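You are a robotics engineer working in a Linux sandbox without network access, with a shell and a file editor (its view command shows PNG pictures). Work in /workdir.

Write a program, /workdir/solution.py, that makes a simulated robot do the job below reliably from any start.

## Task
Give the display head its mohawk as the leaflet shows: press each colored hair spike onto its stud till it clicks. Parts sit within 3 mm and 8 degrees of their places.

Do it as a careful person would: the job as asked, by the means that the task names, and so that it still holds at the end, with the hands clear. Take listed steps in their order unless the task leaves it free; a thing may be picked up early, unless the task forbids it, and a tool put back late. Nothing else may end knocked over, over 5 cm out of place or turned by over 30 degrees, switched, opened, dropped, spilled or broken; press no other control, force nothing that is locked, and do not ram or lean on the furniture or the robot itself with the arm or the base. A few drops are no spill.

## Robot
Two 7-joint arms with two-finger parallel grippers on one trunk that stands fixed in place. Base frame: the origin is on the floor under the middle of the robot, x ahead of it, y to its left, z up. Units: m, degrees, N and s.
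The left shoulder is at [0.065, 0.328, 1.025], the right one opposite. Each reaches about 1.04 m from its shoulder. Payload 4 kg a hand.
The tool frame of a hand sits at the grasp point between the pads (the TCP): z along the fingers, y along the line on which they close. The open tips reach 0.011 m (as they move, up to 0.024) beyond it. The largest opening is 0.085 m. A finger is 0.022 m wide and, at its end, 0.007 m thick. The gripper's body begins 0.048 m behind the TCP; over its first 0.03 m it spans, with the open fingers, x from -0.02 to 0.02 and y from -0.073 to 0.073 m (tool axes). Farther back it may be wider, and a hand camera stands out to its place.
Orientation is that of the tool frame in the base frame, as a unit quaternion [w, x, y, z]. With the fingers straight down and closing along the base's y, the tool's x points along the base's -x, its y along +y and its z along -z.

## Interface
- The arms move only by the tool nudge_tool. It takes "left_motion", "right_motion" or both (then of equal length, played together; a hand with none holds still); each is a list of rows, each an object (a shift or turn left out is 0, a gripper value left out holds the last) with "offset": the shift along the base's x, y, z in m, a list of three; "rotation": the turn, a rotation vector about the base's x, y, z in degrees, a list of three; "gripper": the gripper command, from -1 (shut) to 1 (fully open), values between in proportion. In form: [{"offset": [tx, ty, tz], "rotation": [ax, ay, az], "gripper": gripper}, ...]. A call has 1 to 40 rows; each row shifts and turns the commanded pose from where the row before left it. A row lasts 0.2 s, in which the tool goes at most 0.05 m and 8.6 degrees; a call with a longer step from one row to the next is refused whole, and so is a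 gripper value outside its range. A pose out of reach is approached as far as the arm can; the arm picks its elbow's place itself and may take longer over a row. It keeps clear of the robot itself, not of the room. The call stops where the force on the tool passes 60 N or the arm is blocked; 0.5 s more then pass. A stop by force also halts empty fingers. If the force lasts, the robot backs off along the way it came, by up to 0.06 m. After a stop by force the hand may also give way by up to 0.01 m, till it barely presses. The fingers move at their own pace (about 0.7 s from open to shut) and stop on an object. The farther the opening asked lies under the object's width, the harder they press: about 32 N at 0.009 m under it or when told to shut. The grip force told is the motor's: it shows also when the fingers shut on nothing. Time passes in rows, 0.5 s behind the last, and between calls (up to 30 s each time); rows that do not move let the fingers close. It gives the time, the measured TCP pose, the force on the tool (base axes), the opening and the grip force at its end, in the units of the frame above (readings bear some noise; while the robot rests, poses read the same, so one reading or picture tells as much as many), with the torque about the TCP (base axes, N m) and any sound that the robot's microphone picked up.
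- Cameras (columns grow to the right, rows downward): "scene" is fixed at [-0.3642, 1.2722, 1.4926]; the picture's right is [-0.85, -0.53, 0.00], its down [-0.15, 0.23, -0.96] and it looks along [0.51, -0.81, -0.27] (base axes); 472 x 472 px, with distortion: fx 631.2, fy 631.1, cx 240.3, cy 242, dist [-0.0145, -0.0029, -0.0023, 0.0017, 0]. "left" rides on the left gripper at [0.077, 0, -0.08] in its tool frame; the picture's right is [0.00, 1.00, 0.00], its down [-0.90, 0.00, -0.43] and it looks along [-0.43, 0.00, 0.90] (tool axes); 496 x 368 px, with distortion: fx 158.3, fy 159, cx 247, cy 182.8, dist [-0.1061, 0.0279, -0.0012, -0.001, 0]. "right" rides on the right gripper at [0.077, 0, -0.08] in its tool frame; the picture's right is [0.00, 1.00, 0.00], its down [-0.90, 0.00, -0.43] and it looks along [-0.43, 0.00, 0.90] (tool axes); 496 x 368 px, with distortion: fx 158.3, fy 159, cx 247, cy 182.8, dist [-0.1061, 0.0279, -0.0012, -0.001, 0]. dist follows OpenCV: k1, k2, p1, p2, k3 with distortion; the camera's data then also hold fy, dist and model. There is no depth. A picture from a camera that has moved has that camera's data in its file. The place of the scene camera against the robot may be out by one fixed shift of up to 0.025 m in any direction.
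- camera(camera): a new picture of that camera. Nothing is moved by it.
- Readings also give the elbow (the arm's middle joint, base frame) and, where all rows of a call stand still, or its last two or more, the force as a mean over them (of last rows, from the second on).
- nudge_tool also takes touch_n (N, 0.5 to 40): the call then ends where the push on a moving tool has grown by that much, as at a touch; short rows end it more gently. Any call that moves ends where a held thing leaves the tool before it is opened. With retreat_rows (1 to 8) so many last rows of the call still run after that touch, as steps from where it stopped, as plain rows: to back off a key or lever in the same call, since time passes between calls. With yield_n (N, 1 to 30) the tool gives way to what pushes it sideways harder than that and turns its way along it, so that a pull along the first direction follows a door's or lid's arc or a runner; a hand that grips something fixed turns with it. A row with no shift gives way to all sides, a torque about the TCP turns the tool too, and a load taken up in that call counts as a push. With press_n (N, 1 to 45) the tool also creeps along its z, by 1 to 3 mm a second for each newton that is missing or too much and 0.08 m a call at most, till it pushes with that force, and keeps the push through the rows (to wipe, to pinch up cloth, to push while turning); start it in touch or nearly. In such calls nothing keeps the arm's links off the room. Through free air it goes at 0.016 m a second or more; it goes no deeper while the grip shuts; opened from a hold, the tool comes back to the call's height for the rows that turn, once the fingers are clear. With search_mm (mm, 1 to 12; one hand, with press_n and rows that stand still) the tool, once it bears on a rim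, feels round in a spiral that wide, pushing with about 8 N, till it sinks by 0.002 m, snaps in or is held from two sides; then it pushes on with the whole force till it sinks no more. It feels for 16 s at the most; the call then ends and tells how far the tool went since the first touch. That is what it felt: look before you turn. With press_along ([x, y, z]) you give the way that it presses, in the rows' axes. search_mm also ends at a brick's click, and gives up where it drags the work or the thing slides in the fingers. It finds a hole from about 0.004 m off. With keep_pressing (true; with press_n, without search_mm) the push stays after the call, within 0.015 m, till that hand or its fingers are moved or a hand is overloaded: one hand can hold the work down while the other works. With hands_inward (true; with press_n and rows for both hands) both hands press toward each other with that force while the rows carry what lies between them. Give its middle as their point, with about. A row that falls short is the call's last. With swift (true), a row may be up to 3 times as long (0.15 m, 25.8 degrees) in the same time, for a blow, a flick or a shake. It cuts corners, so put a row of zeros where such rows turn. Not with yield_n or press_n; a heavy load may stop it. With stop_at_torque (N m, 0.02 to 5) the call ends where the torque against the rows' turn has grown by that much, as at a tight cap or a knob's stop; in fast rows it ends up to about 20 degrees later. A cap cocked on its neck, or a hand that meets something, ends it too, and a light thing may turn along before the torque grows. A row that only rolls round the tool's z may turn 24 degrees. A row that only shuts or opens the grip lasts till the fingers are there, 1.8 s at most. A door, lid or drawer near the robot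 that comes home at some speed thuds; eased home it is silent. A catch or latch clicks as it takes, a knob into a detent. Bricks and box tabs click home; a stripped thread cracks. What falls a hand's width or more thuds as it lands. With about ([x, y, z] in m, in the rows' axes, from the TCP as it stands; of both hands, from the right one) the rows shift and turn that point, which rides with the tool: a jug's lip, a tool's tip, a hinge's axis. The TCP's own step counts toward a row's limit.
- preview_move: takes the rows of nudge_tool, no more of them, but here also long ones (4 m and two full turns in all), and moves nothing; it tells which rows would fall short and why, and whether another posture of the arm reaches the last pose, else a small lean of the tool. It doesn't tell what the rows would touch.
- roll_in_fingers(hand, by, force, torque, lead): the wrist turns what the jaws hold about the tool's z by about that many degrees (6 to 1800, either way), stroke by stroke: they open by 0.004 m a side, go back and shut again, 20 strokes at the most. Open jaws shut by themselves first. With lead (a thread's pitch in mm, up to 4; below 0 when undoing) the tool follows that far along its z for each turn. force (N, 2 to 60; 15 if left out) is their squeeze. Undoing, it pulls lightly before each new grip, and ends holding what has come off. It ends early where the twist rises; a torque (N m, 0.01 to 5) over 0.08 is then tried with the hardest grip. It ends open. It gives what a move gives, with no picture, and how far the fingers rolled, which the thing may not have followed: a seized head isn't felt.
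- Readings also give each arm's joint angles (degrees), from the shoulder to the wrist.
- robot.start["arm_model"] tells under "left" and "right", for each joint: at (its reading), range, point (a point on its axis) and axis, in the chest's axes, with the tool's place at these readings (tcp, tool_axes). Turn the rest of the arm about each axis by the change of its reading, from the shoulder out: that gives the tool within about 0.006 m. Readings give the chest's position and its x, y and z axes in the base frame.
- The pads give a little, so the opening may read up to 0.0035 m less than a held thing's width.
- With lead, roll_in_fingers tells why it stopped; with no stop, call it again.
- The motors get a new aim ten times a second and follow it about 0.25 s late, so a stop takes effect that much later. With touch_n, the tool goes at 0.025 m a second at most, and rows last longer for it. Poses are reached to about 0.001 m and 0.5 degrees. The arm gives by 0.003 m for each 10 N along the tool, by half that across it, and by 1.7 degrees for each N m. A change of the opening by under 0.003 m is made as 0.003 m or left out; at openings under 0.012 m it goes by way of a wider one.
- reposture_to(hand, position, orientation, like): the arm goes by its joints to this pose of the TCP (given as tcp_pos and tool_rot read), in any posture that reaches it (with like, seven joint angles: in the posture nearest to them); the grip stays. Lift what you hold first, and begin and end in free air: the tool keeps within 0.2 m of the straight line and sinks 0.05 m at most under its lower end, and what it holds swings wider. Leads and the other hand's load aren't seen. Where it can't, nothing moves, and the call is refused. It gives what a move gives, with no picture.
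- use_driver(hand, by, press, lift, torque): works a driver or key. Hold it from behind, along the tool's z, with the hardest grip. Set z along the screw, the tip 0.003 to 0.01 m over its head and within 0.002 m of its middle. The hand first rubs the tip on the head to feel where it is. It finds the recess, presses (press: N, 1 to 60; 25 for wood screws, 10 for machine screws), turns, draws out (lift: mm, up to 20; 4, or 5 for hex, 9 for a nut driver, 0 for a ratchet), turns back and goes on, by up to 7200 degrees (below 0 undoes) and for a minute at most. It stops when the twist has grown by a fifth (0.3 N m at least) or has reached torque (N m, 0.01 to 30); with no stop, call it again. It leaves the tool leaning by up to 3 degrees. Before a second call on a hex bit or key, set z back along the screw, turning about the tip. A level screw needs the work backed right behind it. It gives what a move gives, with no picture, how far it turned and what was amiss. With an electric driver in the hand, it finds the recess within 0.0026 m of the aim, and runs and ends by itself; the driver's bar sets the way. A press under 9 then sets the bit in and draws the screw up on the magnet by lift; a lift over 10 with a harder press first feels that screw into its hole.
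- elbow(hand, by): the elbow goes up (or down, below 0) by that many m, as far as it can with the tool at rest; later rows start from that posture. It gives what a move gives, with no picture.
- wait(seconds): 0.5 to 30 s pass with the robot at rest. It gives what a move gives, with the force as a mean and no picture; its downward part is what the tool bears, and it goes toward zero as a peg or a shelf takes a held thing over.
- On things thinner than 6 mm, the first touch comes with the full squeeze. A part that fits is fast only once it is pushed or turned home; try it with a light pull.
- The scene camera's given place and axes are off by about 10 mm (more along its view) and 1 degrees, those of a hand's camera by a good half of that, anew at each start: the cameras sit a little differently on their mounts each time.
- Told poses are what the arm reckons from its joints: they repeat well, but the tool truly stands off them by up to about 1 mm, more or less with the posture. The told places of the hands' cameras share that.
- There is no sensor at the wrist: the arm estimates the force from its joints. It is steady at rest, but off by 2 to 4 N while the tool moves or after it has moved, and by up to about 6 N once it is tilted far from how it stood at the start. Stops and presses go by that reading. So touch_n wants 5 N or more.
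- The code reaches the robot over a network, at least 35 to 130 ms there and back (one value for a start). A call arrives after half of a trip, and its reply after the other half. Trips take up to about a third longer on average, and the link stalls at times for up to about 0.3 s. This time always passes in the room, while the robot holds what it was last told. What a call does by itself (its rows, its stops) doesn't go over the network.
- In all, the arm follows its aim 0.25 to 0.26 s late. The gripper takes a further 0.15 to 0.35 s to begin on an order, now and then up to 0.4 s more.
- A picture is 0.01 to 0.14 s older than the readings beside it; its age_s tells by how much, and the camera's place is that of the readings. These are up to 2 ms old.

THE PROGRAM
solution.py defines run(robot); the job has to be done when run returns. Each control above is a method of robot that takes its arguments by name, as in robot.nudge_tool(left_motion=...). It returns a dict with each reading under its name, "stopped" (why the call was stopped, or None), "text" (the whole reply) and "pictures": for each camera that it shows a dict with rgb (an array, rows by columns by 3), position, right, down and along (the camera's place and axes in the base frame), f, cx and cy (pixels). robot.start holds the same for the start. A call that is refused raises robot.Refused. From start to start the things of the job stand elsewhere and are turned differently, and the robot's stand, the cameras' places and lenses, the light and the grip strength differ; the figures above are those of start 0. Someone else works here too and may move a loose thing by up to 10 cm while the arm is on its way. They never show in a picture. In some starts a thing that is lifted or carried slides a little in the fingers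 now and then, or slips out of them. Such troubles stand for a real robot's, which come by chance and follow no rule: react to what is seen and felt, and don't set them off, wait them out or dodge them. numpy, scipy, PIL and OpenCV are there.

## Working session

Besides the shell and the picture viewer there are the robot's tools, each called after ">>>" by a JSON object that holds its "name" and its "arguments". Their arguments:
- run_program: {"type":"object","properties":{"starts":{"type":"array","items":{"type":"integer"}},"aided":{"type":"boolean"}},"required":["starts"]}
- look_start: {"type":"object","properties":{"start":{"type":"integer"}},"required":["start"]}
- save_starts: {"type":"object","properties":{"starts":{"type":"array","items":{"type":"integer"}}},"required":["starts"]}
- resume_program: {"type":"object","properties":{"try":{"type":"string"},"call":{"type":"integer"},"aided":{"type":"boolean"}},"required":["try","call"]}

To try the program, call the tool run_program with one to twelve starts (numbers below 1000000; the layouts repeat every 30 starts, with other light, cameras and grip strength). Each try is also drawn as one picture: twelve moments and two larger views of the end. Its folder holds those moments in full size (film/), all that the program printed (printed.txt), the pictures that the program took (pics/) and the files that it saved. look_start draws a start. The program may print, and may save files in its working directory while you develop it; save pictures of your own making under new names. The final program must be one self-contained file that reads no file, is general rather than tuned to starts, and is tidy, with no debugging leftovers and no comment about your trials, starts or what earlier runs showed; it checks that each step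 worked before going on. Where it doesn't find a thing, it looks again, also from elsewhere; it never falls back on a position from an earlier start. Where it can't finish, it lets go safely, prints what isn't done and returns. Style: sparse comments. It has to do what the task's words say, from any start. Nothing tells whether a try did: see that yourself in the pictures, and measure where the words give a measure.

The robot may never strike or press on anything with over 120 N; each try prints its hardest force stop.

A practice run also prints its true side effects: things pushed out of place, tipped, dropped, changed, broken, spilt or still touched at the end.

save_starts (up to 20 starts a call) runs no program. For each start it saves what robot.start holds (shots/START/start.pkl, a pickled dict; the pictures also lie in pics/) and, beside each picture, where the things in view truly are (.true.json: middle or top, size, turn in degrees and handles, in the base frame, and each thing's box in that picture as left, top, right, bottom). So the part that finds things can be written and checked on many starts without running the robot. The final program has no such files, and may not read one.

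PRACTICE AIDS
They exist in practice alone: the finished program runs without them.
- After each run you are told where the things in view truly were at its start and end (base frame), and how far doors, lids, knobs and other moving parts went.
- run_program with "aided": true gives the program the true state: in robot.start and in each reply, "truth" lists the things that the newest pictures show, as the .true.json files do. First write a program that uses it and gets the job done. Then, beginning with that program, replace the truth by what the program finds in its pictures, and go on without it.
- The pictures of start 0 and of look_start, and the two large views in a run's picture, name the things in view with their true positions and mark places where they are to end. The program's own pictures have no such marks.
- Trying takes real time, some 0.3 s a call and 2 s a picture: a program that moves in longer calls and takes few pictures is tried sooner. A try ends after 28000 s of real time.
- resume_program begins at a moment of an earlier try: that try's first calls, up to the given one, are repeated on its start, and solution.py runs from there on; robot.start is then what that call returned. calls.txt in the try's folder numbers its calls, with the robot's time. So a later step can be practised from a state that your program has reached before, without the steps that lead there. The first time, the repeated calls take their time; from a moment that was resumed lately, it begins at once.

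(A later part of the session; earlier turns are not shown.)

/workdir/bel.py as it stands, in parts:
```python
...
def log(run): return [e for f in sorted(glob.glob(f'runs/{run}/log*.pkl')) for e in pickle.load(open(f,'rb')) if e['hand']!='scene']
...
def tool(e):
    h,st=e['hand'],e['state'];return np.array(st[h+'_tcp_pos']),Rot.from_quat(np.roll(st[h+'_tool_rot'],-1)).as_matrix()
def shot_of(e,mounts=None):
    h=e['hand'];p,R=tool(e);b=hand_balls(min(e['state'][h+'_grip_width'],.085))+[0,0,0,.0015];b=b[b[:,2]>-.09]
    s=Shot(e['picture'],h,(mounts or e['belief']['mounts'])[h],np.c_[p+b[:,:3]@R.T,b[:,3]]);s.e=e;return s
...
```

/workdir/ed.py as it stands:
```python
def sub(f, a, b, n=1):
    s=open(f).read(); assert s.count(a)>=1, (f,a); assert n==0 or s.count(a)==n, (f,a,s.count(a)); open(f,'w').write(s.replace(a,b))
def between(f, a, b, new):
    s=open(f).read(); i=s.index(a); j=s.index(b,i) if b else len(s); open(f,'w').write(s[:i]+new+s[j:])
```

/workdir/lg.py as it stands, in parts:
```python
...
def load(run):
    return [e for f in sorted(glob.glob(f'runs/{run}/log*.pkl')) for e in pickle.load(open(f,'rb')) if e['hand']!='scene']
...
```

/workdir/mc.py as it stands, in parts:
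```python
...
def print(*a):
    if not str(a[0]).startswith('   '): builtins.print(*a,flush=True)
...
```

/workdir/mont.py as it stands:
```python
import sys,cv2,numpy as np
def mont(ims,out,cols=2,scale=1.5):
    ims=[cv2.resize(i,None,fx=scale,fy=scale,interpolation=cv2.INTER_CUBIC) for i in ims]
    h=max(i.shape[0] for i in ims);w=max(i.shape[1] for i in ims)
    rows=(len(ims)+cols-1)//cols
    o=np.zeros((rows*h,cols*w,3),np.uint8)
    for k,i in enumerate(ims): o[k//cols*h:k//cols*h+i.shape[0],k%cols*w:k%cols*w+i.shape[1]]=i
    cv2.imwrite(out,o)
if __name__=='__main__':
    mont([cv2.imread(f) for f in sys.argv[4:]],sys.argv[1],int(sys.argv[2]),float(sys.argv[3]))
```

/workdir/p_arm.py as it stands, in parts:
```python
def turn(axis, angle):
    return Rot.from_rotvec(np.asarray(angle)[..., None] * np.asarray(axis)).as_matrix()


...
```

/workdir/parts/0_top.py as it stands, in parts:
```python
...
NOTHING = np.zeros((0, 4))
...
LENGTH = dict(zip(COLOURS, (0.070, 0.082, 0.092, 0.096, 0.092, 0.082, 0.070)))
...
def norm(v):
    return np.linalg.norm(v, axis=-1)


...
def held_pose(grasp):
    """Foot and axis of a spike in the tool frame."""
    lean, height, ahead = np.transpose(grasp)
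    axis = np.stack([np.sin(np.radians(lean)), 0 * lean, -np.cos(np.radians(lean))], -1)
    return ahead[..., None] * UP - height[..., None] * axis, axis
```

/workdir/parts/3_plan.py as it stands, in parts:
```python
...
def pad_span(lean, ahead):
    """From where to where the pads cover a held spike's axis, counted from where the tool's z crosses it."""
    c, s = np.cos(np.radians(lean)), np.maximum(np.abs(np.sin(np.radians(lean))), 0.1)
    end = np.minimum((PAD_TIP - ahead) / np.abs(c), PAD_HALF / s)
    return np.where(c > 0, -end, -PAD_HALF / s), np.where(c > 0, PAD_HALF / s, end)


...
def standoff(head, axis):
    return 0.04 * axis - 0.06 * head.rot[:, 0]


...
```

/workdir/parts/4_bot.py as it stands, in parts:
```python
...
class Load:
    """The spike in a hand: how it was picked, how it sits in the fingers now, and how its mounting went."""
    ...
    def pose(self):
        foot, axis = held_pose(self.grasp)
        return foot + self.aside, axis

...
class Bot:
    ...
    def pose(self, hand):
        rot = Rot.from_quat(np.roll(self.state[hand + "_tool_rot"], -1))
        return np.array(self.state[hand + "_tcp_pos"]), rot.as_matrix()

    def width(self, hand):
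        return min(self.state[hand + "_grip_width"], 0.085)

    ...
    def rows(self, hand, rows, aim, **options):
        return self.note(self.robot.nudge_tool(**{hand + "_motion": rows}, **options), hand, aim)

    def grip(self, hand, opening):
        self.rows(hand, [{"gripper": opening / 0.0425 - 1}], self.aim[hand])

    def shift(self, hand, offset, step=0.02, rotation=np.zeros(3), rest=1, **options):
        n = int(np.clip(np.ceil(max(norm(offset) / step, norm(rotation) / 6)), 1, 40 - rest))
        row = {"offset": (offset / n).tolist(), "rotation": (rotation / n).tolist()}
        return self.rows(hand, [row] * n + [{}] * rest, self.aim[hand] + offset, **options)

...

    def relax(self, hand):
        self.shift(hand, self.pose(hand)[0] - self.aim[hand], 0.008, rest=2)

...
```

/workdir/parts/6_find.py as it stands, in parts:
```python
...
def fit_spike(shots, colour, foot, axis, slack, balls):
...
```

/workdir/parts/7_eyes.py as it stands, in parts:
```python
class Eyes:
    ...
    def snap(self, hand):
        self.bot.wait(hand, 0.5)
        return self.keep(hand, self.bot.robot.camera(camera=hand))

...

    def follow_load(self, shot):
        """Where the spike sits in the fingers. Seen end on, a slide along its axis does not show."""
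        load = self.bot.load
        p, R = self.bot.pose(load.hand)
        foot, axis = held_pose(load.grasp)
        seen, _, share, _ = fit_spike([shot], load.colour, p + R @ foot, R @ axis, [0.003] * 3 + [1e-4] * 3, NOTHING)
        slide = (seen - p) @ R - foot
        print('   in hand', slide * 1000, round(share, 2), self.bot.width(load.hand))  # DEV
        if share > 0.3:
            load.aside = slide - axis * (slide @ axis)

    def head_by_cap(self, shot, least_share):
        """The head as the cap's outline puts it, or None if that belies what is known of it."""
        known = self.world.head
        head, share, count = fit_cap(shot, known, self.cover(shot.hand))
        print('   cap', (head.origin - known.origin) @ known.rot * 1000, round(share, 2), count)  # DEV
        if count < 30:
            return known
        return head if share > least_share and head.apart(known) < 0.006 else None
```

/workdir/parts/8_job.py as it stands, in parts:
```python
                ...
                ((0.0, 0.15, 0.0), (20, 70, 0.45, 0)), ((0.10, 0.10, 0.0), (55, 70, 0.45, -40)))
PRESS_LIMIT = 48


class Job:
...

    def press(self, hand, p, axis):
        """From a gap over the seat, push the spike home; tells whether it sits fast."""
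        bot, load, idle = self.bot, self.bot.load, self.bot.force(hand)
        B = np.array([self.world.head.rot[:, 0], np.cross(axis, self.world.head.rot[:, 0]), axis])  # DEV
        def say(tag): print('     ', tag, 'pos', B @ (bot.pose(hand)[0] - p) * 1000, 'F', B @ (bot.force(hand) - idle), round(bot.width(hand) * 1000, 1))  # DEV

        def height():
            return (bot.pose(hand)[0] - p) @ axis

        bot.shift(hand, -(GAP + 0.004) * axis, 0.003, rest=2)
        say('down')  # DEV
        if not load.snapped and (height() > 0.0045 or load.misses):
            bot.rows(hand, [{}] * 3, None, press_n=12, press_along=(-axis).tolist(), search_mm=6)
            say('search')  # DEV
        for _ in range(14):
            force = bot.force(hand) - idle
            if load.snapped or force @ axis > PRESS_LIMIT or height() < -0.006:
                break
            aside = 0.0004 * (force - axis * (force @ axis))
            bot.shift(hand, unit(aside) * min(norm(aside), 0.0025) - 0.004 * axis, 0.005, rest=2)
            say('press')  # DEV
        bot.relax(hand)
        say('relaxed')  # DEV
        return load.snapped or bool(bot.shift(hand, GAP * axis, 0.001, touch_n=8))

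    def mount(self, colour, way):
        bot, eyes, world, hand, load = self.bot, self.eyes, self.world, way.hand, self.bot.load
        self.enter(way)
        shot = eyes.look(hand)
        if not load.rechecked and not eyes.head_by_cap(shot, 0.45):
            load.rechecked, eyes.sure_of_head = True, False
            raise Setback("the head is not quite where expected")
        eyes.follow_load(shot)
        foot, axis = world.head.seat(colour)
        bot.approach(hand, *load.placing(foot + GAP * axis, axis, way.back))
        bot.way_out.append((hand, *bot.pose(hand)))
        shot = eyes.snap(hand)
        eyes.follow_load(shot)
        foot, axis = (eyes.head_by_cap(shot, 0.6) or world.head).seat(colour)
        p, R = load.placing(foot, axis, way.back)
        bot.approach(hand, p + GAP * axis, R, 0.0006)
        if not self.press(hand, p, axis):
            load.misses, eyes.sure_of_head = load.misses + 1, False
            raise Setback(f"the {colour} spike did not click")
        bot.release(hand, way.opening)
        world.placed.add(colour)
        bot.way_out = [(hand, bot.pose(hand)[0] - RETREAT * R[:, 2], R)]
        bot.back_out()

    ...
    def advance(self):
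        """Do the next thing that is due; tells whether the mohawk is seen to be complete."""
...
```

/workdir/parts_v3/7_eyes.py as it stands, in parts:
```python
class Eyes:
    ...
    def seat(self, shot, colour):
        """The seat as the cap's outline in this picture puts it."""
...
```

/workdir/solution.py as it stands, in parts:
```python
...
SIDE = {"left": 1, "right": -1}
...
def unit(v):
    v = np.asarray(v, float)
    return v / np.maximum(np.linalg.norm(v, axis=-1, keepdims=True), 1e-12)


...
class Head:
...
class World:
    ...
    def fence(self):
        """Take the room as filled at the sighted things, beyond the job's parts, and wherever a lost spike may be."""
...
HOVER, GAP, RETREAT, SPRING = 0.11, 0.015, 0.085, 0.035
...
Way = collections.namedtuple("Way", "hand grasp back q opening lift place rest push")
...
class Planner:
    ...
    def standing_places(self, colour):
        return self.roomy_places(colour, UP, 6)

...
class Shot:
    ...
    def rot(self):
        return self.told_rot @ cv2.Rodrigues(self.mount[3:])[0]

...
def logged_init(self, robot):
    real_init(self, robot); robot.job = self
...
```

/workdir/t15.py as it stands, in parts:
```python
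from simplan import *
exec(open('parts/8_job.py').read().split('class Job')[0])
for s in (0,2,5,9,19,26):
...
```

```bash
cd /workdir && cat > held.py <<'E'
from bel import *
D=[]
for run in sorted(os.listdir('runs')):
    if int(run[:3])<14: continue
    try: L=log(run)
    except Exception as x: print(run,x);continue
    for i,e in enumerate(L):
        l=e['belief'] and e['belief'].get('load')
        if not l or l[0]!=e['hand'] or len(l)<5: continue
        now=[x for x in e['truth'] or [] if x['name'].startswith(l[1])]
        if not now: continue
        e=dict(e);e['truth']=now[0];e['run']=run;e['i']=i
        e['belief']={k:e['belief'][k] for k in('load','mounts')}
        e['picture']=dict(e['picture']);e['picture']['rgb']=cv2.imencode('.png',e['picture']['rgb'])[1]
        D.append(e)
print(len(D))
os.makedirs('data',exist_ok=True)
for i in range(0,len(D),100): pickle.dump(D[i:i+100],open(f'data/held{i//100}.pkl','wb'))
E
python held.py; ls -la data | head; grep -l "force on the tool changed" runs/*/debug.txt | head -30; grep -B1 -h "force on the tool changed" runs/*/debug.txt | grep -A1 relaxed | cut -c1-150
```

```text
runs/018_start10/debug.txt
runs/018_start11/debug.txt
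runs/019_start15/debug.txt
runs/019_start16/debug.txt
      relaxed pos [ 0.3 -5.7  5. ] F [2.5 0.8 0.7] 22.0
       534.8 nudge_tool ["stopped in row 7 (right hand): the force on the tool changed by as much as was asked; the commanded pose now lies on the rowTraceback (most recent call last):
  File "/workdir/held.py", line 8, in <module>
    l=e['belief'] and e['belief'].get('load')
      ~^^^^^^^^^^
KeyError: 'belief'
ls: cannot access 'data': No such file or directory
```

```bash
cd /workdir && sed -i "s/l=e\['belief'\] and/l=e.get('belief') and/" held.py && python held.py; ls -la data; grep -c "did not click" runs/*/debug.txt | grep -v ":0"; grep -h -c "heard: snap" runs/01[6-9]*/debug.txt | tr '\n' ' '; grep -oh "heard: [a-z, ]*" runs/*/debug.txt | sort | uniq -c
```

```text
272
total 77308
drwxr-xr-x  2 agent agent     4096 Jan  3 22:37 .
drwxr-xr-x 14 agent agent     4096 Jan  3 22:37 ..
-rw-r--r--  1 agent agent 27965976 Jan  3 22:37 held0.pkl
-rw-r--r--  1 agent agent 29604290 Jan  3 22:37 held1.pkl
-rw-r--r--  1 agent agent 21580691 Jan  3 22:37 held2.pkl
6 7 7 7 7 7 2 4 7 5 1 7 7 7 6 6 7 7 7 7 7 7     135 heard: snap
      2 heard: thud
      4 heard: thud, thud
```

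```bash
cd /workdir && cat > held2.py <<'E'
from bel import *
D=[e for f in sorted(glob.glob('data/held*.pkl')) for e in pickle.load(open(f,'rb'))]
for e in D: e['picture']['rgb']=cv2.imdecode(e['picture']['rgb'],1)
def info(e):
    hand,col,grasp=e['belief']['load'][:3];p,R=tool(e);foot,axis=held_pose(grasp);t=e['truth']
    mid=(t['centre']-p)@R-foot-axis*LENGTH[col]/2
    side=np.cross([0,1,0],axis)
    angs=np.arange(-30,30.1,.25);tl=np.array([np.degrees(np.arccos((R@turn([0,1,0],np.radians(a))@axis)[2].clip(-1,1))) for a in angs])
    ok=angs[np.abs(tl-t['tilt'])<0.8]
    return col,grasp,p,R,foot,axis,side,np.array([mid@side,mid[1],mid@axis])*1000,ok
if __name__=='__main__':
  for n,e in enumerate(D):
    col,grasp,p,R,foot,axis,side,mid,ok=info(e)
    s=shot_of(e)
    seen,_,share,cnt=fit_spike([s],col,p+R@foot,R@axis,[0.003]*3+[1e-4]*3,NOTHING)
    sl=((seen-p)@R-foot)*1000
    near=ok[np.abs(ok).argmin()] if len(ok) else np.nan
    if share<0.7 or not abs(near)<1.5 or norm(mid)>3.5: print(n,e['run'],e['tag'],grasp*[1,1e3,1e3],'true',mid,'rot',near,'fit',np.array([sl@side,sl[1],sl@axis]),round(share,2),cnt,e['state'][e['hand']+'_grip_width'])
E
python held2.py
```

```text
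4 016_start2 mount purple [35. 46. 12.] true [-2.04  0.55 -5.71] rot -3.5 fit [-2.19  2.62 -1.7 ] 0.96 26 0.0187
5 016_start2 mount purple [35. 46. 12.] true [-2.08  0.9  -6.19] rot -2.75 fit [-1.96  1.89 -0.85] 0.96 24 0.0184
21 016_start26 fetch purple [45. 30. 12.] true [-0.11  0.09 -0.02] rot 0.0 fit [0.62 0.75 0.35] 0.55 42 0.0223
47 016_start28 fetch purple [35. 46. 12.] true [-1.41 -0.75 -0.41] rot 0.0 fit [ 0.9  -0.06 -0.15] 0.47 30 0.0207
48 016_start28 mount purple [35. 46. 12.] true [-1.31 -1.07 -1.25] rot -1.75 fit [-0.07  0.7  -0.47] 0.96 28 0.0199
49 016_start28 mount purple [35. 46. 12.] true [-1.57 -0.67 -1.58] rot -1.75 fit [-0.45  0.64  0.22] 0.97 29 0.0199
61 016_start28 mount orange [35. 30. 12.] true [-1.09 -0.86 -3.5 ] rot 0.0 fit [-1.05  0.47 -0.31] 1.0 40 0.0221
110 018_start10 mount purple [45. 30. 12.] true [-0.7   0.17 -3.65] rot -0.25 fit [0.62 1.08 0.15] 0.52 44 0.022
111 018_start10 mount purple [45. 30. 12.] true [-0.57 -0.41 -4.64] rot -0.25 fit [-0.02  0.82 -1.42] 0.81 43 0.022
144 019_start14 mount purple [35. 31. 12.] true [ 0.88 -0.67 -0.24] rot 0.0 fit [-0.49  0.09  0.68] 0.55 49 0.0228
160 019_start15 mount green [45. 24. 12.] true [-0.38  0.4   0.19] rot -1.5 fit [-0.41  0.5   5.16] 0.76 67 0.0236
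163 019_start15 mount blue [45. 24. 12.] true [-0.2  -0.22 -2.77] rot -4.75 fit [0.95 1.47 5.84] 0.42 72 0.0236
164 019_start15 mount blue [45. 24. 12.] true [ 0.33  0.02 -3.4 ] rot -7.0 fit [ 3.48  3.12 21.6 ] 0.21 101 0.022
171 019_start16 mount green [45. 24. 12.] true [-2.04  0.33 -0.59] rot 0.0 fit [0.28 0.74 1.85] 0.64 55 0.0237
172 019_start16 mount green [45. 24. 12.] true [-2.6   0.53 -0.55] rot 0.0 fit [0.48 0.98 2.06] 0.65 55 0.0237
175 019_start16 set_down purple [80.   30.   19.34] true [-3.81 -0.94 -1.57] rot -3.25 fit [ 0.1   0.9  -0.31] 1.0 62 0.022
176 019_start16 set_down purple [58.   20.82 22.62] true [-4.03  0.24 -6.31] rot -0.25 fit [ 0.49  0.51 -3.13] 0.84 49 0.0216
185 019_start16 set_down orange [58.   20.82 22.62] true [-0.35  0.85 -1.98] rot -2.25 fit [0.79 0.38 0.7 ] 0.98 62 0.0224
207 019_start18 mount purple [35.  39.9 12. ] true [0.87 0.95 1.01] rot 0.0 fit [-0.4   0.4  -2.61] 0.61 41 0.0225
216 019_start20 mount green [45. 24. 12.] true [ 0.05 -0.15 -0.14] rot 0.0 fit [-0.29  0.18  0.29] 0.65 62 0.0235
217 019_start20 mount green [45. 24. 12.] true [-0.63 -0.44 -0.2 ] rot 0.0 fit [-0.44  0.27 -0.02] 0.67 63 0.0235
```

```bash
cd /workdir && cat > held3.py <<'E'
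from held2 import *
out=[]
A=np.arange(-12,12.1,3)
for n,e in enumerate(D):
    col,grasp,p,R,foot,axis,side,mid,ok=info(e)
    s=shot_of(e)
    res=[]
    pivot=foot+axis*(grasp[1]+np.mean(pad_span(grasp[0],grasp[2])))
    for a in A:
        T=turn([0,1,0],np.radians(a));f=pivot+T@(foot-pivot);ax=T@axis
        seen,_,share,cnt=fit_spike([s],col,p+R@f,R@ax,[0.003]*3+[1e-4]*3,NOTHING)
        sl=((seen-p)@R-f)*1000
        res.append([share,sl@side,sl[1],sl@axis])
    near=ok[np.abs(ok).argmin()] if len(ok) else np.nan
    out.append((near,mid,np.array(res)))
    if n in(4,5,21,47,48,110,144,160,163,164,171,175,176,185,207,216) or n%25==0:
        print(n,e['run'],e['tag'],grasp*[1,1e3,1e3],'true',mid,'rot',near);print(np.array(res).T[[0,1,3]])
pickle.dump(out,open('tmp/tilts.pkl','wb'))
E
python held3.py
```

```text
0 016_start2 fetch red [45. 30. 12.] true [ 0.01 -0.15  0.21] rot 0.0
[[  0.24   0.32   0.48   0.86   1.     1.     1.     0.8    0.42]
 [ -3.48  -2.2   -1.14  -0.58  -1.09  -1.96  -2.96  -4.1   -3.67]
 [ -9.63 -12.71 -12.18  -8.7   -2.87  -1.54  -2.91  -9.01 -11.72]]
4 016_start2 mount purple [35. 46. 12.] true [-2.04  0.55 -5.71] rot -3.5
[[ 0.45  1.    1.    0.96  0.96  1.    1.    0.96  0.07]
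 [-4.04 -5.47 -4.43 -3.28 -2.19 -1.09 -0.01  1.   -1.91]
 [-2.26 -5.01 -3.96 -2.76 -1.7  -1.43 -1.52 -2.42 -1.39]]
5 016_start2 mount purple [35. 46. 12.] true [-2.08  0.9  -6.19] rot -2.75
[[ 0.57  0.63  0.96  0.96  0.96  0.96  0.93  0.96  0.33]
 [-5.29 -5.23 -4.2  -3.09 -1.96 -0.89  0.2   1.16  1.71]
 [-4.98 -4.84 -3.78 -1.93 -0.85 -1.22 -1.47 -2.5  -2.83]]
21 016_start26 fetch purple [45. 30. 12.] true [-0.11  0.09 -0.02] rot 0.0
[[ 0.06  0.04  0.57  0.6   0.55  0.55  0.51  0.47  0.44]
 [ 6.05  4.66  3.7   2.34  0.62  0.12 -0.11  0.    0.56]
 [-0.24  0.27  3.56  4.33  0.35  0.23  0.14  0.01 -0.01]]
25 016_start26 mount green [45. 46. 12.] true [-0.07  0.33 -0.08] rot 0.0
[[  0.33   0.64   0.92   1.     0.97   0.97   0.97   0.97   0.97]
 [  1.88  -4.17  -2.62  -0.96  -0.12   0.61   1.2    1.61   1.99]
 [ -0.19 -24.02 -16.07  -2.24   0.4    2.04   2.15  -0.64  -3.46]]
47 016_start28 fetch purple [35. 46. 12.] true [-1.41 -0.75 -0.41] rot 0.0
[[ 0.44  0.48  0.48  0.48  0.47  0.45  0.45  0.4   0.35]
 [-2.11 -1.98 -1.21 -0.35  0.9   2.29  3.73  6.49  4.43]
 [-0.1  -0.95 -0.2  -0.15 -0.15 -1.35 -1.84 -0.07 -0.03]]
48 016_start28 mount purple [35. 46. 12.] true [-1.31 -1.07 -1.25] rot -1.75
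[[ 0.97  0.97  0.93  0.96  0.96  0.97  0.97  0.72  0.39]
 [-4.24 -3.32 -2.24 -1.17 -0.07  1.06  2.14  3.08  1.09]
 [-4.32 -2.18 -1.05  0.01 -0.47 -1.93 -3.14 -4.24 -2.4 ]]
50 016_start28 fetch green [25. 38. 12.] true [-1.04 -0.39 -0.39] rot 0.0
[[  0.34   0.45   0.08   0.9    0.97   0.75   0.66   0.56   0.19]
 [ -2.82  -6.09   3.75  -2.42   0.49   2.9    5.3    7.52  -7.89]
 [  7.08  13.02  -1.14   6.42  -2.39  -8.34 -14.08 -18.78  -0.6 ]]
75 016_start7 mount orange [55. 30. 12.] true [ 0.81  0.18 -0.39] rot 0.0
[[  0.55   0.6    0.6    0.74   1.     0.91   0.68   0.63   0.46]
 [ -4.54  -3.49  -2.48  -1.06   0.53   2.47   3.81   4.85   4.95]
 [-14.55 -12.91 -11.44  -6.51   0.22   7.98  12.14  15.22  15.12]]
100 016_start9 fetch pink [45. 46. 12.] true [-1.73  0.42 -0.01] rot 0.0
[[  0.27   0.53   0.77   1.     1.     1.     1.     1.     0.97]
 [  2.48  -5.06  -3.33  -1.63  -0.25   0.7    1.27   1.54   1.7 ]
 [  0.5  -22.92 -19.62  -7.59   0.37   4.4    5.41   2.52  -1.74]]
110 018_start10 mount purple [45. 30. 12.] true [-0.7   0.17 -3.65] rot -0.25
[[ 0.26  0.42  0.51  0.52  0.52  0.51  0.48  0.44  0.4 ]
 [ 5.13  3.72  2.32  1.18  0.62  0.31  0.52  0.97  1.99]
 [ 4.04  3.64  2.3   0.64  0.15 -0.14 -0.08  0.03  0.65]]
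125 018_start11 mount orange [45. 30. 12.] true [ 1.26 -0.49 -0.04] rot 0.0
[[  0.55   0.59   0.75   1.     1.     1.     0.98   0.96   0.96]
 [ -3.11  -2.23  -1.27  -0.41   0.15   0.42   0.51   0.39   0.14]
 [-16.57 -13.45 -11.35  -3.94   0.78   3.22   4.2    3.03   0.34]]
144 019_start14 mount purple [35. 31. 12.] true [ 0.88 -0.67 -0.24] rot 0.0
[[  0.6    0.43   0.41   0.52   0.55   0.67   0.57   0.49   0.39]
 [ -1.59  -1.76  -1.67  -1.41  -0.49   0.36   1.61   2.22   3.01]
 [  1.4    1.92   2.57   0.15   0.68  -4.84 -15.71  -9.71  -6.52]]
150 019_start14 mount orange [55. 24. 12.] true [-1.43 -0.55 -0.73] rot 0.0
[[  0.49   0.55   0.6    0.75   1.     0.95   0.72   0.62   0.57]
 [ -4.5   -3.97  -3.42  -3.2   -1.09   1.03   2.01   2.6    2.76]
 [-10.18  -9.88  -9.72  -8.8   -1.11   6.86  10.01  10.22   9.37]]
160 019_start15 mount green [45. 24. 12.] true [-0.38  0.4   0.19] rot -1.5
[[  0.4    0.45   0.58   0.82   0.76   0.58   0.41   0.34   0.44]
 [ -2.28  -1.7   -1.08  -0.5   -0.41  -0.42  -0.79  -1.72  -2.98]
 [ -9.22 -10.34  -7.85  -1.9    5.16   9.26   5.85   4.04   4.84]]
163 019_start15 mount blue [45. 24. 12.] true [-0.2  -0.22 -2.77] rot -4.75
[[  0.49   0.69   0.88   0.76   0.42   0.32   0.3    0.34   0.34]
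 [  0.03   0.42   0.82   1.88   0.95   0.7    0.15  -0.86  -2.91]
 [-17.14 -13.3   -6.03   7.17   5.84   5.45   2.64   0.85   2.03]]
164 019_start15 mount blue [45. 24. 12.] true [ 0.33  0.02 -3.4 ] rot -7.0
[[  0.89   0.96   0.79   0.48   0.21   0.35   0.36   0.29   0.38]
 [  0.53   2.24   3.22   3.89   3.48   3.01   2.     0.17  -2.23]
 [-21.88  -5.63   5.8   16.84  21.6   11.49   3.47  10.46   5.11]]
171 019_start16 mount green [45. 24. 12.] true [-2.04  0.33 -0.59] rot 0.0
[[ 0.27  0.17  0.46  0.62  0.64  0.66  0.61  0.63  0.6 ]
 [ 7.44  7.75  4.03  1.71  0.28 -0.91 -1.9  -2.3  -2.69]
 [ 1.12  1.14  0.23  0.63  1.85  2.27  2.19  2.73  1.53]]
175 019_start16 set_down purple [80.   30.   19.34] true [-3.81 -0.94 -1.57] rot -3.25
[[ 0.95  0.97  1.    1.    1.    0.97  0.9   0.7   0.27]
 [-7.31 -5.84 -4.11 -2.1   0.1   3.12  7.82 10.13 11.17]
 [-8.   -6.46 -4.65 -2.59 -0.31  2.9   8.04 10.62 12.29]]
176 019_start16 set_down purple [58.   20.82 22.62] true [-4.03  0.24 -6.31] rot -0.25
[[  0.54   0.65   0.78   0.8    0.84   0.68   0.     0.32   0.53]
 [ -8.15  -7.07  -4.72  -2.5    0.49   1.72   0.     3.8   -4.38]
 [-25.52 -23.15 -17.19 -11.14  -3.13   1.18   0.     5.06  -0.44]]
185 019_start16 set_down orange [58.   20.82 22.62] true [-0.35  0.85 -1.98] rot -2.25
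[[  0.61   0.82   0.93   0.98   0.98   0.96   0.03   0.03   0.45]
 [ -5.78  -6.98  -4.47  -1.69   0.79   6.29   6.13  -4.85   6.17]
 [-14.7  -18.07 -12.03  -5.51   0.7   13.21  -0.02   2.81   9.68]]
200 019_start17 mount pink [35. 46. 12.] true [-0.39  0.11  0.07] rot 0.0
[[ 0.82  0.84  0.77  0.77  0.74  0.71  0.76  0.54  0.25]
 [-2.85 -2.56 -1.99 -1.29 -0.52  0.52  1.62  1.88 -3.06]
 [-3.57 -2.49 -1.64 -0.4  -0.99 -1.71 -3.41 -4.06 -0.16]]
207 019_start18 mount purple [35.  39.9 12. ] true [0.87 0.95 1.01] rot 0.0
[[  0.73   0.76   0.74   0.67   0.61   0.65   0.63   0.4    0.15]
 [ -3.98  -3.27  -2.55  -1.6   -0.4    0.6    3.18   2.71   2.21]
 [  3.44   3.79   3.02   1.73  -2.61  -6.32 -23.24  -3.95  -2.78]]
216 019_start20 mount green [45. 24. 12.] true [ 0.05 -0.15 -0.14] rot 0.0
[[ 0.2   0.27  0.35  0.59  0.65  0.67  0.71  0.7   0.65]
 [13.63  6.5   4.94  2.9  -0.29 -2.56 -2.84 -3.41 -4.06]
 [ 8.42  2.93  1.1   0.99  0.29 -0.92  2.25  3.38  3.54]]
225 019_start20 mount pink [35. 24. 12.] true [-0.82  0.26  0.6 ] rot 0.0
[[  0.62   0.92   0.98   1.     1.     0.98   0.88   0.62   0.46]
 [  2.07   1.58   0.95   0.36  -0.16  -0.58  -0.7   -0.37   0.52]
 [-16.91  -8.13  -1.37   0.43   0.09  -2.2  -10.44 -17.17 -16.5 ]]
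250 019_start22 mount orange [55. 24. 12.] true [-2.51  0.05 -0.47] rot -0.25
[[  0.65   0.66   0.81   0.91   0.96   0.77   0.67   0.49   0.57]
 [ -4.53  -4.1   -3.35  -1.24   0.61   1.84   2.72   3.37   2.67]
 [-11.98 -11.49  -8.41  -1.19   5.4    9.17  11.2   12.06   5.3 ]]
```

```bash
cd /workdir && cat > tmp/t.py <<'E'
import pickle,numpy as np
out=pickle.load(open('tmp/tilts.pkl','rb'));A=np.arange(-12,12.1,3)
for kt,ks in ((0.015,0.01),(0.025,0.008),(0.03,0.01),(0.04,0.01),(0.03,0)):
    sel=[(n,A[(r[:,0]-kt*np.abs(A)-ks*np.linalg.norm(r[:,1:],axis=1)).argmax()],near) for n,(near,mid,r) in enumerate(out)]
    print(kt,ks,[(n,float(a),float(b)) for n,a,b in sel if a])
E
python tmp/t.py; cat dev/tests.py; cat ed.py; cat build.sh
```

```text
0.015 0.01 [(4, 3.0, -3.5), (37, 3.0, 0.0), (60, -3.0, -0.25), (65, 3.0, 0.0), (103, -3.0, 0.0), (104, -3.0, 0.0), (105, -3.0, 0.0), (112, 3.0, 0.0), (144, 3.0, 0.0), (160, -3.0, -1.5), (163, -6.0, -4.75), (164, -9.0, -7.0), (173, -3.0, 0.0), (207, -6.0, 0.0), (244, 3.0, 0.0), (257, -3.0, 0.0), (260, -3.0, 0.0)]
0.025 0.008 [(103, -3.0, 0.0), (104, -3.0, 0.0), (105, -3.0, 0.0), (144, 3.0, 0.0), (160, -3.0, -1.5), (163, -6.0, -4.75), (164, -9.0, -7.0), (173, -3.0, 0.0), (260, -3.0, 0.0)]
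0.03 0.01 [(103, -3.0, 0.0), (105, -3.0, 0.0), (163, -6.0, -4.75), (164, -9.0, -7.0), (173, -3.0, 0.0), (260, -3.0, 0.0)]
0.04 0.01 [(105, -3.0, 0.0), (163, -6.0, -4.75), (164, -9.0, -7.0), (173, -3.0, 0.0), (260, -3.0, 0.0)]
0.03 0 [(105, -3.0, 0.0), (144, 3.0, 0.0), (163, -6.0, -4.75), (164, -9.0, -7.0), (173, -3.0, 0.0), (260, -3.0, 0.0)]

real_fetch, RNG = Job.fetch, np.random.default_rng()
def fetch(self, colour, way):
    bot, world, hand, H = self.bot, self.world, way.hand, self.world.head
    mode = TESTS.pop(0) if TESTS and way.grasp[2] == 0.012 and colour not in TESTED else None
    if mode: TESTED.add(colour); print('Setback test:', mode, colour)
    if mode == 'tip':
        self.reach(colour, way)
        bot.shift(hand, (LENGTH[colour] - way.grasp[1] - RNG.uniform(0, .012)) * UP, 0.01)
        bot.grip(hand, 0); del world.loose[colour]; bot.load = Load(colour, way, 0.022)
        return bot.back_out()
    real_fetch(self, colour, way)
    if mode in ('wall', 'lean'):
        spots = []
        for j, sg in ((0, -1), (1, 1), (1, -1)) * 3:
            n, t = np.eye(3)[j] * sg, np.eye(3)[1 - j]; e = n * PLINTH[j] + t * RNG.uniform(-.5, .3) * PLINTH[1 - j]
            axis = t * RNG.choice([-1, 1]) if mode == 'wall' else unit(-n + t * RNG.uniform(-1, 1))
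            foot = e + .028 * UP + (n * .014 - .035 * axis if mode == 'wall' else -.055 * axis)
            spots.append((H.place(foot + .012 * UP * (mode == 'wall')), H.rot @ axis))
        w = self.planner.best_way([Ways(self.planner, hand, colour, way.grasp[None], s, True) for s in spots], bot.postures())
        if w:
            self.enter(w); bot.approach(hand, *bot.load.placing(*w.place, w.back))
        else: print('Setback test: no such way')
    if mode in ('drop', 'wall', 'lean'):
        bot.robot.nudge_tool(**{hand + '_motion': [{'gripper': -0.3}]})
        bot.wait(hand, 0.5); bot.load = None; world.lose(colour)
        raise Setback('let go')
Job.fetch, TESTED = fetch, set()
def sub(f, a, b, n=1):
    s=open(f).read(); assert s.count(a)>=1, (f,a); assert n==0 or s.count(a)==n, (f,a,s.count(a)); open(f,'w').write(s.replace(a,b))
def between(f, a, b, new):
    s=open(f).read(); i=s.index(a); j=s.index(b,i) if b else len(s); open(f,'w').write(s[:i]+new+s[j:])
#!/bin/sh
cd /workdir
if [ "$1" = final ]; then cat parts/[0-8]_*.py | grep -v '# DEV$' > solution.py; else cat parts/[0-8]_*.py dev/9_log.py > solution.py; fi
[ -n "$TESTS" ] && { echo "TESTS = '$TESTS'.split()"; cat dev/tests.py; } >> solution.py
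python -m py_compile solution.py && wc -l solution.py
```

```bash
cd /workdir && head -3 runs/019_start15/calls.txt | cut -c1-200; awk '{print}' runs/019_start15/calls.txt | grep -nE " (49[0-9]|50[0-9]|51[0-9]|52[0-9]|53[0-9])\.[0-9]" | cut -c1-220; cat parts/1_arm.py | head -30
```

```text
1 3.2 s reposture_to
2 6.2 s reposture_to
3 8.0 s reposture_to
233:233 492.6 s nudge_tool
234:234 493.7 s wait
235:235 493.9 s camera
236:236 495.4 s nudge_tool
237:237 497.9 s nudge_tool
238:238 499.7 s reposture_to
239:239 501.1 s reposture_to
240:240 502.3 s wait
241:241 502.4 s camera
242:242 506.4 s nudge_tool
243:243 507.5 s wait
244:244 507.6 s camera
245:245 508.8 s nudge_tool
246:246 509.8 s nudge_tool
247:247 512.2 s nudge_tool
248:248 519.3 s nudge_tool
249:249 520.7 s nudge_tool
250:250 522.0 s nudge_tool
251:251 523.2 s nudge_tool
252:252 524.4 s nudge_tool
253:253 525.7 s nudge_tool
254:254 526.9 s nudge_tool
255:255 528.1 s nudge_tool
256:256 529.4 s nudge_tool
257:257 530.6 s nudge_tool
258:258 532.7 s nudge_tool
259:259 534.8 s nudge_tool
260:260 536.0 s nudge_tool
261:261 537.2 s nudge_tool
262:262 539.5 s nudge_tool


def turn(axis, angle):
    cross = np.cross(np.eye(3), axis)
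    angle = np.asarray(angle)[..., None, None]
    return np.eye(3) + np.sin(angle) * cross + (1 - np.cos(angle)) * (cross @ cross)


def dislike(gap, scale):
    return np.where(gap > 0, np.exp(-np.abs(gap) / scale), np.inf)


def zyz(R, sign):
    return np.stack([np.arctan2(sign * R[:, 1, 2], sign * R[:, 0, 2]),
                     sign * np.arccos(np.clip(R[:, 2, 2], -1, 1)),
                     np.arctan2(sign * R[:, 2, 1], -sign * R[:, 2, 0])], 1)


class Arm:
    """Kinematics of one arm, for many postures at once."""

    def __init__(self, start, hand):
        model = start["arm_model"][hand]
        chest, origin = np.array(start["chest axes"]).T, np.array(start["chest position"])
        self.limits = np.radians(model["range"])
        self.points = np.array(model["point"]) @ chest.T + origin
        self.axes = unit(np.array(model["axis"]) @ chest.T)
        self.tcp = chest @ model["tcp"] + origin
        self.rot = Rot.from_matrix(chest @ np.array(model["tool_axes"]).T).as_matrix()
        upright = self.forward(-np.radians(model["at"])[None])
```

```bash
cd /workdir && cp -r parts parts_v4 && cat > tmp/e.py <<'E'
from ed import *
between('parts/7_eyes.py','    def follow_load','    def head_by_cap','''    def follow_load(self, shot):
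        """How the spike has slid and tilted in the fingers. Seen end on, a slide along its axis hardly shows."""
        load, fits = self.bot.load, []
        p, R = self.bot.pose(load.hand)
        for tilt in (0, -4, 4, -7, 7, -10, 10, -14, 14, -18, 18):
            grasp = np.r_[load.pick.grasp[0] + tilt, load.grasp[1:]]
            foot, axis = held_pose(grasp)
            seen, _, share, _ = fit_spike([shot], load.colour, p + R @ foot, R @ axis, [0.003] * 3 + [1e-4] * 3, NOTHING)
            slide = (seen - p) @ R - foot
            if share > (0.6 if tilt else 0.3):
                fits.append((share - 0.03 * abs(tilt) - 10 * norm(slide), grasp, slide - axis * (slide @ axis)))
        if fits:
            _, load.grasp, load.aside = max(fits, key=lambda fit: fit[0])
        print('   in hand', load.grasp[0] - load.pick.grasp[0], load.aside * 1000, [round(f[0], 2) for f in fits], self.bot.width(load.hand))  # DEV

''')
between('parts/8_job.py','    def press(','    def mount(','''    def press(self, hand, p, axis):
        """From a gap over the seat, push the spike on; tells whether it has clicked."""
        bot, load, idle = self.bot, self.bot.load, self.bot.force(hand)
        B = np.array([self.world.head.rot[:, 0], np.cross(axis, self.world.head.rot[:, 0]), axis])  # DEV
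        def say(tag): print('     ', tag, 'pos', B @ (bot.pose(hand)[0] - p) * 1000, 'F', B @ (bot.force(hand) - idle), round(bot.width(hand) * 1000, 1))  # DEV

        def height():
            return (bot.pose(hand)[0] - p) @ axis

        bot.shift(hand, -(GAP + 0.004) * axis, 0.003, rest=2)
        say('down')  # DEV
        if not load.snapped and (height() > 0.0045 or load.misses):
            bot.rows(hand, [{}] * 3, None, press_n=12, press_along=(-axis).tolist(), search_mm=6)
            say('search')  # DEV
        for _ in range(14):
            force = bot.force(hand) - idle
            if load.snapped or force @ axis > PRESS_LIMIT or height() < -0.006:
                break
            aside = 0.0004 * (force - axis * (force @ axis))
            bot.shift(hand, unit(aside) * min(norm(aside), 0.0025) - 0.004 * axis, 0.005, rest=2)
            say('press')  # DEV
        for angle in ROCKING:
            if not load.snapped:
                bot.rock(angle)
                say('rock')  # DEV
        bot.relax(hand)
        say('relaxed')  # DEV
        return load.snapped

''')
sub('parts/8_job.py','PRESS_LIMIT = 48\n','PRESS_LIMIT = 48\nROCKING = (4, 4, -8, -4, -4, 8)\n')
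sub('parts/4_bot.py','''    def relax(self, hand):''','''    def rock(self, angle):
        """Lean the held spike about its foot, in the plane of the pads."""
        hand = self.load.hand
        R, foot = self.pose(hand)[1], self.load.pose()[0]
        self.shift(hand, R @ (foot - turn([0, 1, 0], np.radians(angle)) @ foot), 0.001, angle * R[:, 1], rest=2)

    def relax(self, hand):''')
E
PYTHONPATH=$PYTHONPATH:. python tmp/e.py
cat > mkres.py <<'E'
# mkres.py RUN INDEX [extra file]: dev build that starts from the belief at that picture
from bel import *
import base64
e=log(sys.argv[1])[int(sys.argv[2])];b=e['belief']
os.system('./build.sh')
open('solution.py','a').write(f'''
import base64
BELIEF = pickle.loads(base64.b64decode({base64.b64encode(pickle.dumps(b))!r}))
def resumed_init(self, robot):
    robot.start.setdefault('arm_model', ARM['arm_model'])
    robot.start['pictures'] = {{h: robot.r.camera(camera=h)['pictures'][h] for h in SIDE}}
    logged_init(self, robot); b, w = BELIEF, self.world
    w.head = Head(b['head']); w.loose, w.placed, w.lost, w.sights, w.workspace = b['loose'], b['placed'], b['lost'], b['sights'], b['workspace']
    w.fence(); self.surveyed = self.eyes.sure_of_head = True
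    for h in SIDE: self.eyes.mounts[h][:] = b['mounts'][h]
    if b['load']:
        hand, colour, grasp = b['load'][:3]; place = self.planner.standing_places(colour)[0]
        self.bot.load = Load(colour, Way(hand, grasp, None, None, 0.04, None, place, place, None), self.bot.width(hand))
    FIRST(self)
def FIRST(job): pass
ARM = {{'arm_model': {log(sys.argv[1])[0]['state']['arm_model']!r}}}
Job.__init__ = resumed_init
'''+(open(sys.argv[3]).read() if len(sys.argv)>3 else ''))
E
cat > tmp/x.py <<'E'
def FIRST(job):
    bot=job.bot;hand='right';p0=bot.pose(hand)[0]
    for a in (-4,-4,8,4,4,-8):
        if not bot.load.snapped:
            bot.rock(a);print('rock',a,(bot.pose(hand)[0]-p0)*1000,bot.force(hand),bot.state['right_wrist_torque'],bot.width(hand))
            job.eyes.snap(hand)
    bot.shift(hand,0.033*job.world.head.seat('blue')[1],0.008,rest=2)
    print(bot.force(hand))
    bot.load=None;bot.grip(hand,0.028)
    raise SystemError
E
python mkres.py 019_start15 41 tmp/x.py; tail -32 solution.py | cut -c1-200
```

```text
1669 solution.py
    try: real_run(robot)
    except Exception: print('CRASH', traceback.format_exc())
    finally:
        print('time', robot.state['time'], 'real', round(time.time() - t0), 'cpu', round(time.process_time()))
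        for i in range(0, len(robot.log), 50): pickle.dump(robot.log[i:i + 50], open(f'log{i // 50}.pkl', 'wb'))

import base64
BELIEF = pickle.loads(base64.b64decode(b'gASVLmQAAAAAAAB9lCiMBGhlYWSUjBZudW1weS5fY29yZS5tdWx0aWFycmF5lIwMX3JlY29uc3RydWN0lJOUjAVudW1weZSMB25kYXJyYXmUk5RLAIWUQwFilIeUUpQoSwFLBIWUaAWMBWR0eXBllJOUjAJmOJS
def resumed_init(self, robot):
    robot.start.setdefault('arm_model', ARM['arm_model'])
    robot.start['pictures'] = {h: robot.r.camera(camera=h)['pictures'][h] for h in SIDE}
    logged_init(self, robot); b, w = BELIEF, self.world
    w.head = Head(b['head']); w.loose, w.placed, w.lost, w.sights, w.workspace = b['loose'], b['placed'], b['lost'], b['sights'], b['workspace']
    w.fence(); self.surveyed = self.eyes.sure_of_head = True
    for h in SIDE: self.eyes.mounts[h][:] = b['mounts'][h]
    if b['load']:
        hand, colour, grasp = b['load'][:3]; place = self.planner.standing_places(colour)[0]
        self.bot.load = Load(colour, Way(hand, grasp, None, None, 0.04, None, place, place, None), self.bot.width(hand))
    FIRST(self)
def FIRST(job): pass
ARM = {'arm_model': {'left': {'at': [46.39, 9.87, 10.69, 79.01, -1.83, 91.27, 144.07], 'range': [[-175.0, 175.0], [-126.0, 126.0], [-175.0, 175.0], [2.0, 145.0], [-175.0, 175.0], [-117.0, 117.0], [-17
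Job.__init__ = resumed_init
def FIRST(job):
    bot=job.bot;hand='right';p0=bot.pose(hand)[0]
    for a in (-4,-4,8,4,4,-8):
        if not bot.load.snapped:
            bot.rock(a);print('rock',a,(bot.pose(hand)[0]-p0)*1000,bot.force(hand),bot.state['right_wrist_torque'],bot.width(hand))
            job.eyes.snap(hand)
    bot.shift(hand,0.033*job.world.head.seat('blue')[1],0.008,rest=2)
    print(bot.force(hand))
    bot.load=None;bot.grip(hand,0.028)
    raise SystemError
```

>>> {"name": "resume_program", "arguments": {"try": "019_start15", "call": 257, "aided": true}}

```text
start 15: the program ran to its end; ended at 545 s after 13 calls; force stops 0; side effects: none; picture: runs/020_start15/film.png
truly, at the start (base frame, m): display head middle [0.644, -0.2, 0.849], turned -103.0 degrees; purple hair spike middle [0.574, -0.368, 0.775], turned -121.0 degrees; green hair spike middle [0.586, 0.032, 0.781], turned -108.0 degrees; red hair spike middle [0.467, -0.363, 0.786], turned -111.0 degrees; yellow hair spike middle [0.706, -0.059, 0.788], turned -101.0 degrees; blue hair spike middle [0.624, -0.012, 0.786], turned -100.0 degrees; pink hair spike middle [0.507, -0.221, 0.781], turned -113.0 degrees; orange hair spike middle [0.728, -0.008, 0.775], turned -98.0 degrees
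truly, at the end (base frame, m): display head middle [0.644, -0.2, 0.849], turned -103.0 degrees; red hair spike middle [0.654, -0.16, 1.002], turned -131.0 degrees; yellow hair spike middle [0.706, -0.059, 0.788], turned -101.0 degrees; blue hair spike middle [0.635, -0.24, 1.002], turned -145.0 degrees; pink hair spike middle [0.507, -0.221, 0.781], turned -113.0 degrees; orange hair spike middle [0.728, -0.008, 0.775], turned -98.0 degrees; mohawk leaflet middle [0.832, -0.281, 0.873], turned -106.0 degrees; cracked fan middle [0.746, 0.1, 0.75], turned -103.0 degrees
CRASH Traceback (most recent call last):
  File "solution.py", line 1665, in run
    try: real_run(robot)
         ~~~~~~~~^^^^^^^
  File "solution.py", line 1608, in run
    job = Job(robot)
  File "solution.py", line 1683, in resumed_init
    FIRST(self)
    ~~~~~^^^^^^
  File "solution.py", line 1696, in FIRST
    raise SystemError
SystemError
```

```bash
cd /workdir && cat runs/020_start15/debug.txt | head -30
```

```text
rock -4 [ 0.6 -1.2 -0.1] [ -5.7 -13.2  45.7] [-0.49, 0.19, 0.05] 0.022
   T in hand [-3.4 -0.5  1.7] tilt 26 21.7
rock -4 [ 1.2 -2.8 -0.4] [ -7.5 -13.   45.1] [-0.44, -0.21, 0.36] 0.022
   T in hand [-5.  -0.4 -0.2] tilt 26 25.1
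       539.3 nudge_tool ['heard: snap']
rock 8 [ 1.   2.1 -1.6] [  0.3 -11.2  46.1] [-0.52, 0.58, 0.4] 0.0228
   T in hand [-5.8 -1.3 -0.6] tilt 17 18.2
[8.7 0.8 1. ]
CRASH Traceback (most recent call last):
  File "solution.py", line 1665, in run
    try: real_run(robot)
         ~~~~~~~~^^^^^^^
  File "solution.py", line 1608, in run
    job = Job(robot)
  File "solution.py", line 1683, in resumed_init
    FIRST(self)
    ~~~~~^^^^^^
  File "solution.py", line 1696, in FIRST
    raise SystemError
SystemError

time 544.8 real 35 cpu 1
```

```bash
cd /workdir && cat > tmp/x.py <<'E'
def FIRST(job):
    bot=job.bot;hand='right';h=job.world.head
    bot.shift(hand,standoff(h,h.seat('blue')[1])-GAP*h.seat('blue')[1])
    job.advance()
    raise SystemError
E
python mkres.py 019_start15 41 tmp/x.py
```

```text
1669 solution.py
```

>>> {"name": "resume_program", "arguments": {"try": "019_start15", "call": 244, "aided": true}}

```text
start 15: the program ran to its end; ended at 528 s after 15 calls; force stops 0; side effects: none; picture: runs/021_start15/film.png
truly, at the start (base frame, m): display head middle [0.644, -0.2, 0.849], turned -103.0 degrees; purple hair spike middle [0.574, -0.368, 0.775], turned -121.0 degrees; green hair spike middle [0.586, 0.032, 0.781], turned -108.0 degrees; red hair spike middle [0.467, -0.363, 0.786], turned -111.0 degrees; yellow hair spike middle [0.706, -0.059, 0.788], turned -101.0 degrees; blue hair spike middle [0.624, -0.012, 0.786], turned -100.0 degrees; pink hair spike middle [0.507, -0.221, 0.781], turned -113.0 degrees; orange hair spike middle [0.728, -0.008, 0.775], turned -98.0 degrees
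truly, at the end (base frame, m): display head middle [0.644, -0.2, 0.849], turned -103.0 degrees; purple hair spike middle [0.667, -0.102, 0.95], turned -174.0 degrees; green hair spike middle [0.662, -0.126, 0.98], turned -12.0 degrees; red hair spike middle [0.654, -0.16, 1.002], turned -131.0 degrees; yellow hair spike middle [0.706, -0.059, 0.788], turned -101.0 degrees; blue hair spike middle [0.635, -0.24, 1.002], turned -147.0 degrees; pink hair spike middle [0.507, -0.221, 0.781], turned -113.0 degrees; orange hair spike middle [0.728, -0.008, 0.775], turned -98.0 degrees; mohawk leaflet middle [0.832, -0.281, 0.873], turned -106.0 degrees; cracked fan middle [0.746, 0.1, 0.75], turned -103.0 degrees
CRASH Traceback (most recent call last):
  File "solution.py", line 1665, in run
    try: real_run(robot)
         ~~~~~~~~^^^^^^^
  File "solution.py", line 1608, in run
    job = Job(robot)
  File "solution.py", line 1683, in resumed_init
    FIRST(self)
    ~~~~~^^^^^^
  File "solution.py", line 1691, in FIRST
    raise SystemError
SystemError
```

```bash
cd /workdir && cat runs/021_start15/debug.txt | head -30
```

```text
510.1 mount blue right [45. 24. 12.] [-0.5  0.8  0.3] 0.028 [  29.   28.    0.   80.   33.   74. -116.]
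   T in hand [-1.8 -0.6  2.6] tilt 24 16.8
   cap [-1.  -0.9  0. ] 0.86 65
   in hand 7.0 [-1.8  0.7 -2.3] [np.float64(0.65), np.float64(0.6), np.float64(0.09)] 0.022
   T in hand [-3.5 -0.1  0.5] tilt 18 17.1
   in hand 7.0 [-1.8  0.4 -2.3] [np.float64(0.45), np.float64(0.64), np.float64(0.54), np.float64(0.02)] 0.022
   cap [-0.5 -0.3 -0. ] 0.73 22
       521.4 nudge_tool ['heard: snap']
      down pos [-1.5 -0.3  3.4] F [-6.3 -0.2 10.7] 22.0
      relaxed pos [-1.5 -0.4  3.5] F [-0.7  0.3 -1. ] 22.0
CRASH Traceback (most recent call last):
  File "solution.py", line 1665, in run
    try: real_run(robot)
         ~~~~~~~~^^^^^^^
  File "solution.py", line 1608, in run
    job = Job(robot)
  File "solution.py", line 1683, in resumed_init
    FIRST(self)
    ~~~~~^^^^^^
  File "solution.py", line 1691, in FIRST
    raise SystemError
SystemError

time 527.6 real 34 cpu 2
```

```bash
cd /workdir && for r in runs/01[2-9]*; do echo "$r fetches $(grep -c ' fetch ' $r/debug.txt 2>/dev/null) left $(grep -c 'left the tool' $r/debug.txt 2>/dev/null) $(grep -h 'T MOVED.* 9[0-9] ' $r/debug.txt 2>/dev/null| sed 's/T MOVED//;s/hair spike//' | tr -s ' ' | tr '\n' ';')"; done; grep -h -B3 "left the tool" runs/01[2-8]*/debug.txt | cut -c1-170
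```

```text
runs/012_start26 fetches  left  
runs/013_start0 fetches  left  
runs/013_start12 fetches  left  
runs/014_start19 fetches  left  
runs/014_start2 fetches  left  
runs/014_start26 fetches  left  
runs/014_start28 fetches  left  
runs/014_start5 fetches  left  
runs/014_start9 fetches  left  
runs/015_start9 fetches  left  
runs/016_start19 fetches 6 left 0 
runs/016_start2 fetches 7 left 0 
runs/016_start26 fetches 7 left 0 
runs/016_start28 fetches 7 left 0 
runs/016_start7 fetches 7 left 0 
runs/016_start9 fetches 7 left 0 
runs/017_start3 fetches 3 left 0  green [-143. -151. -15.] 96 446.5 search;
runs/017_start4 fetches 6 left 3  yellow [-179. 150. -907.] 95 1200.9 search;
runs/017_start6 fetches 10 left 0  purple [-32. -54. -25.] 93 270.1 search; purple [ 1. 1. -111.] 93 440.0 inspect;
runs/017_start8 fetches 6 left 0  blue [ -446. -1164. -777.] 95 677.0 search;
runs/018_start10 fetches 3 left 0  green [-260. -55. -771.] 96 413.8 search;
runs/018_start11 fetches 11 left 0  green [ -9. -174. -31.] 96 428.7 search; green [-99. 8. 0.] 96 717.5 search;
runs/019_start13 fetches 7 left 0 
runs/019_start14 fetches 7 left 0 
runs/019_start15 fetches 7 left 0 
runs/019_start16 fetches 18 left 4  purple [ 0. -61. -25.] 94 241.5 search; purple [ -2. -6. -107.] 94 489.8 search; purple [ 3. 12. 0.] 93 569.5 search; orange [-120. -354. -25.] 94 816.5 search; orange [-356. 107. -718.] 91 1239.8 search;
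runs/019_start17 fetches 7 left 0 
runs/019_start18 fetches 7 left 0 
runs/019_start20 fetches 7 left 0 
runs/019_start21 fetches 7 left 0 
runs/019_start22 fetches 7 left 0 
runs/019_start23 fetches 7 left 0 
   refine [-2.  -0.2 -0. ] 1.0 32 1.0
   refine [-2.  -0.4 -0. ] 1.0 75 1.0
   refine [-2.  -0.7  0. ] 1.0 137 1.0
       698.8 nudge_tool ['stopped in row 5 (left hand): the held thing left the tool; the commanded pose is now the measured one']
--
   T MOVED yellow hair spike [131. -18.   3.] 27 1156.2 search
Setback: not in sight: yellow
   T MOVED yellow hair spike [-197. -161.  -82.] 4 1170.5 search
       1184.5 reposture_to ['heard: thud, thud', 'stopped (left hand): the held thing left the tool; the commanded pose is now the measured one']
Setback: stopped (left hand): the held thing left the tool; the commanded pose is now the measured one
```

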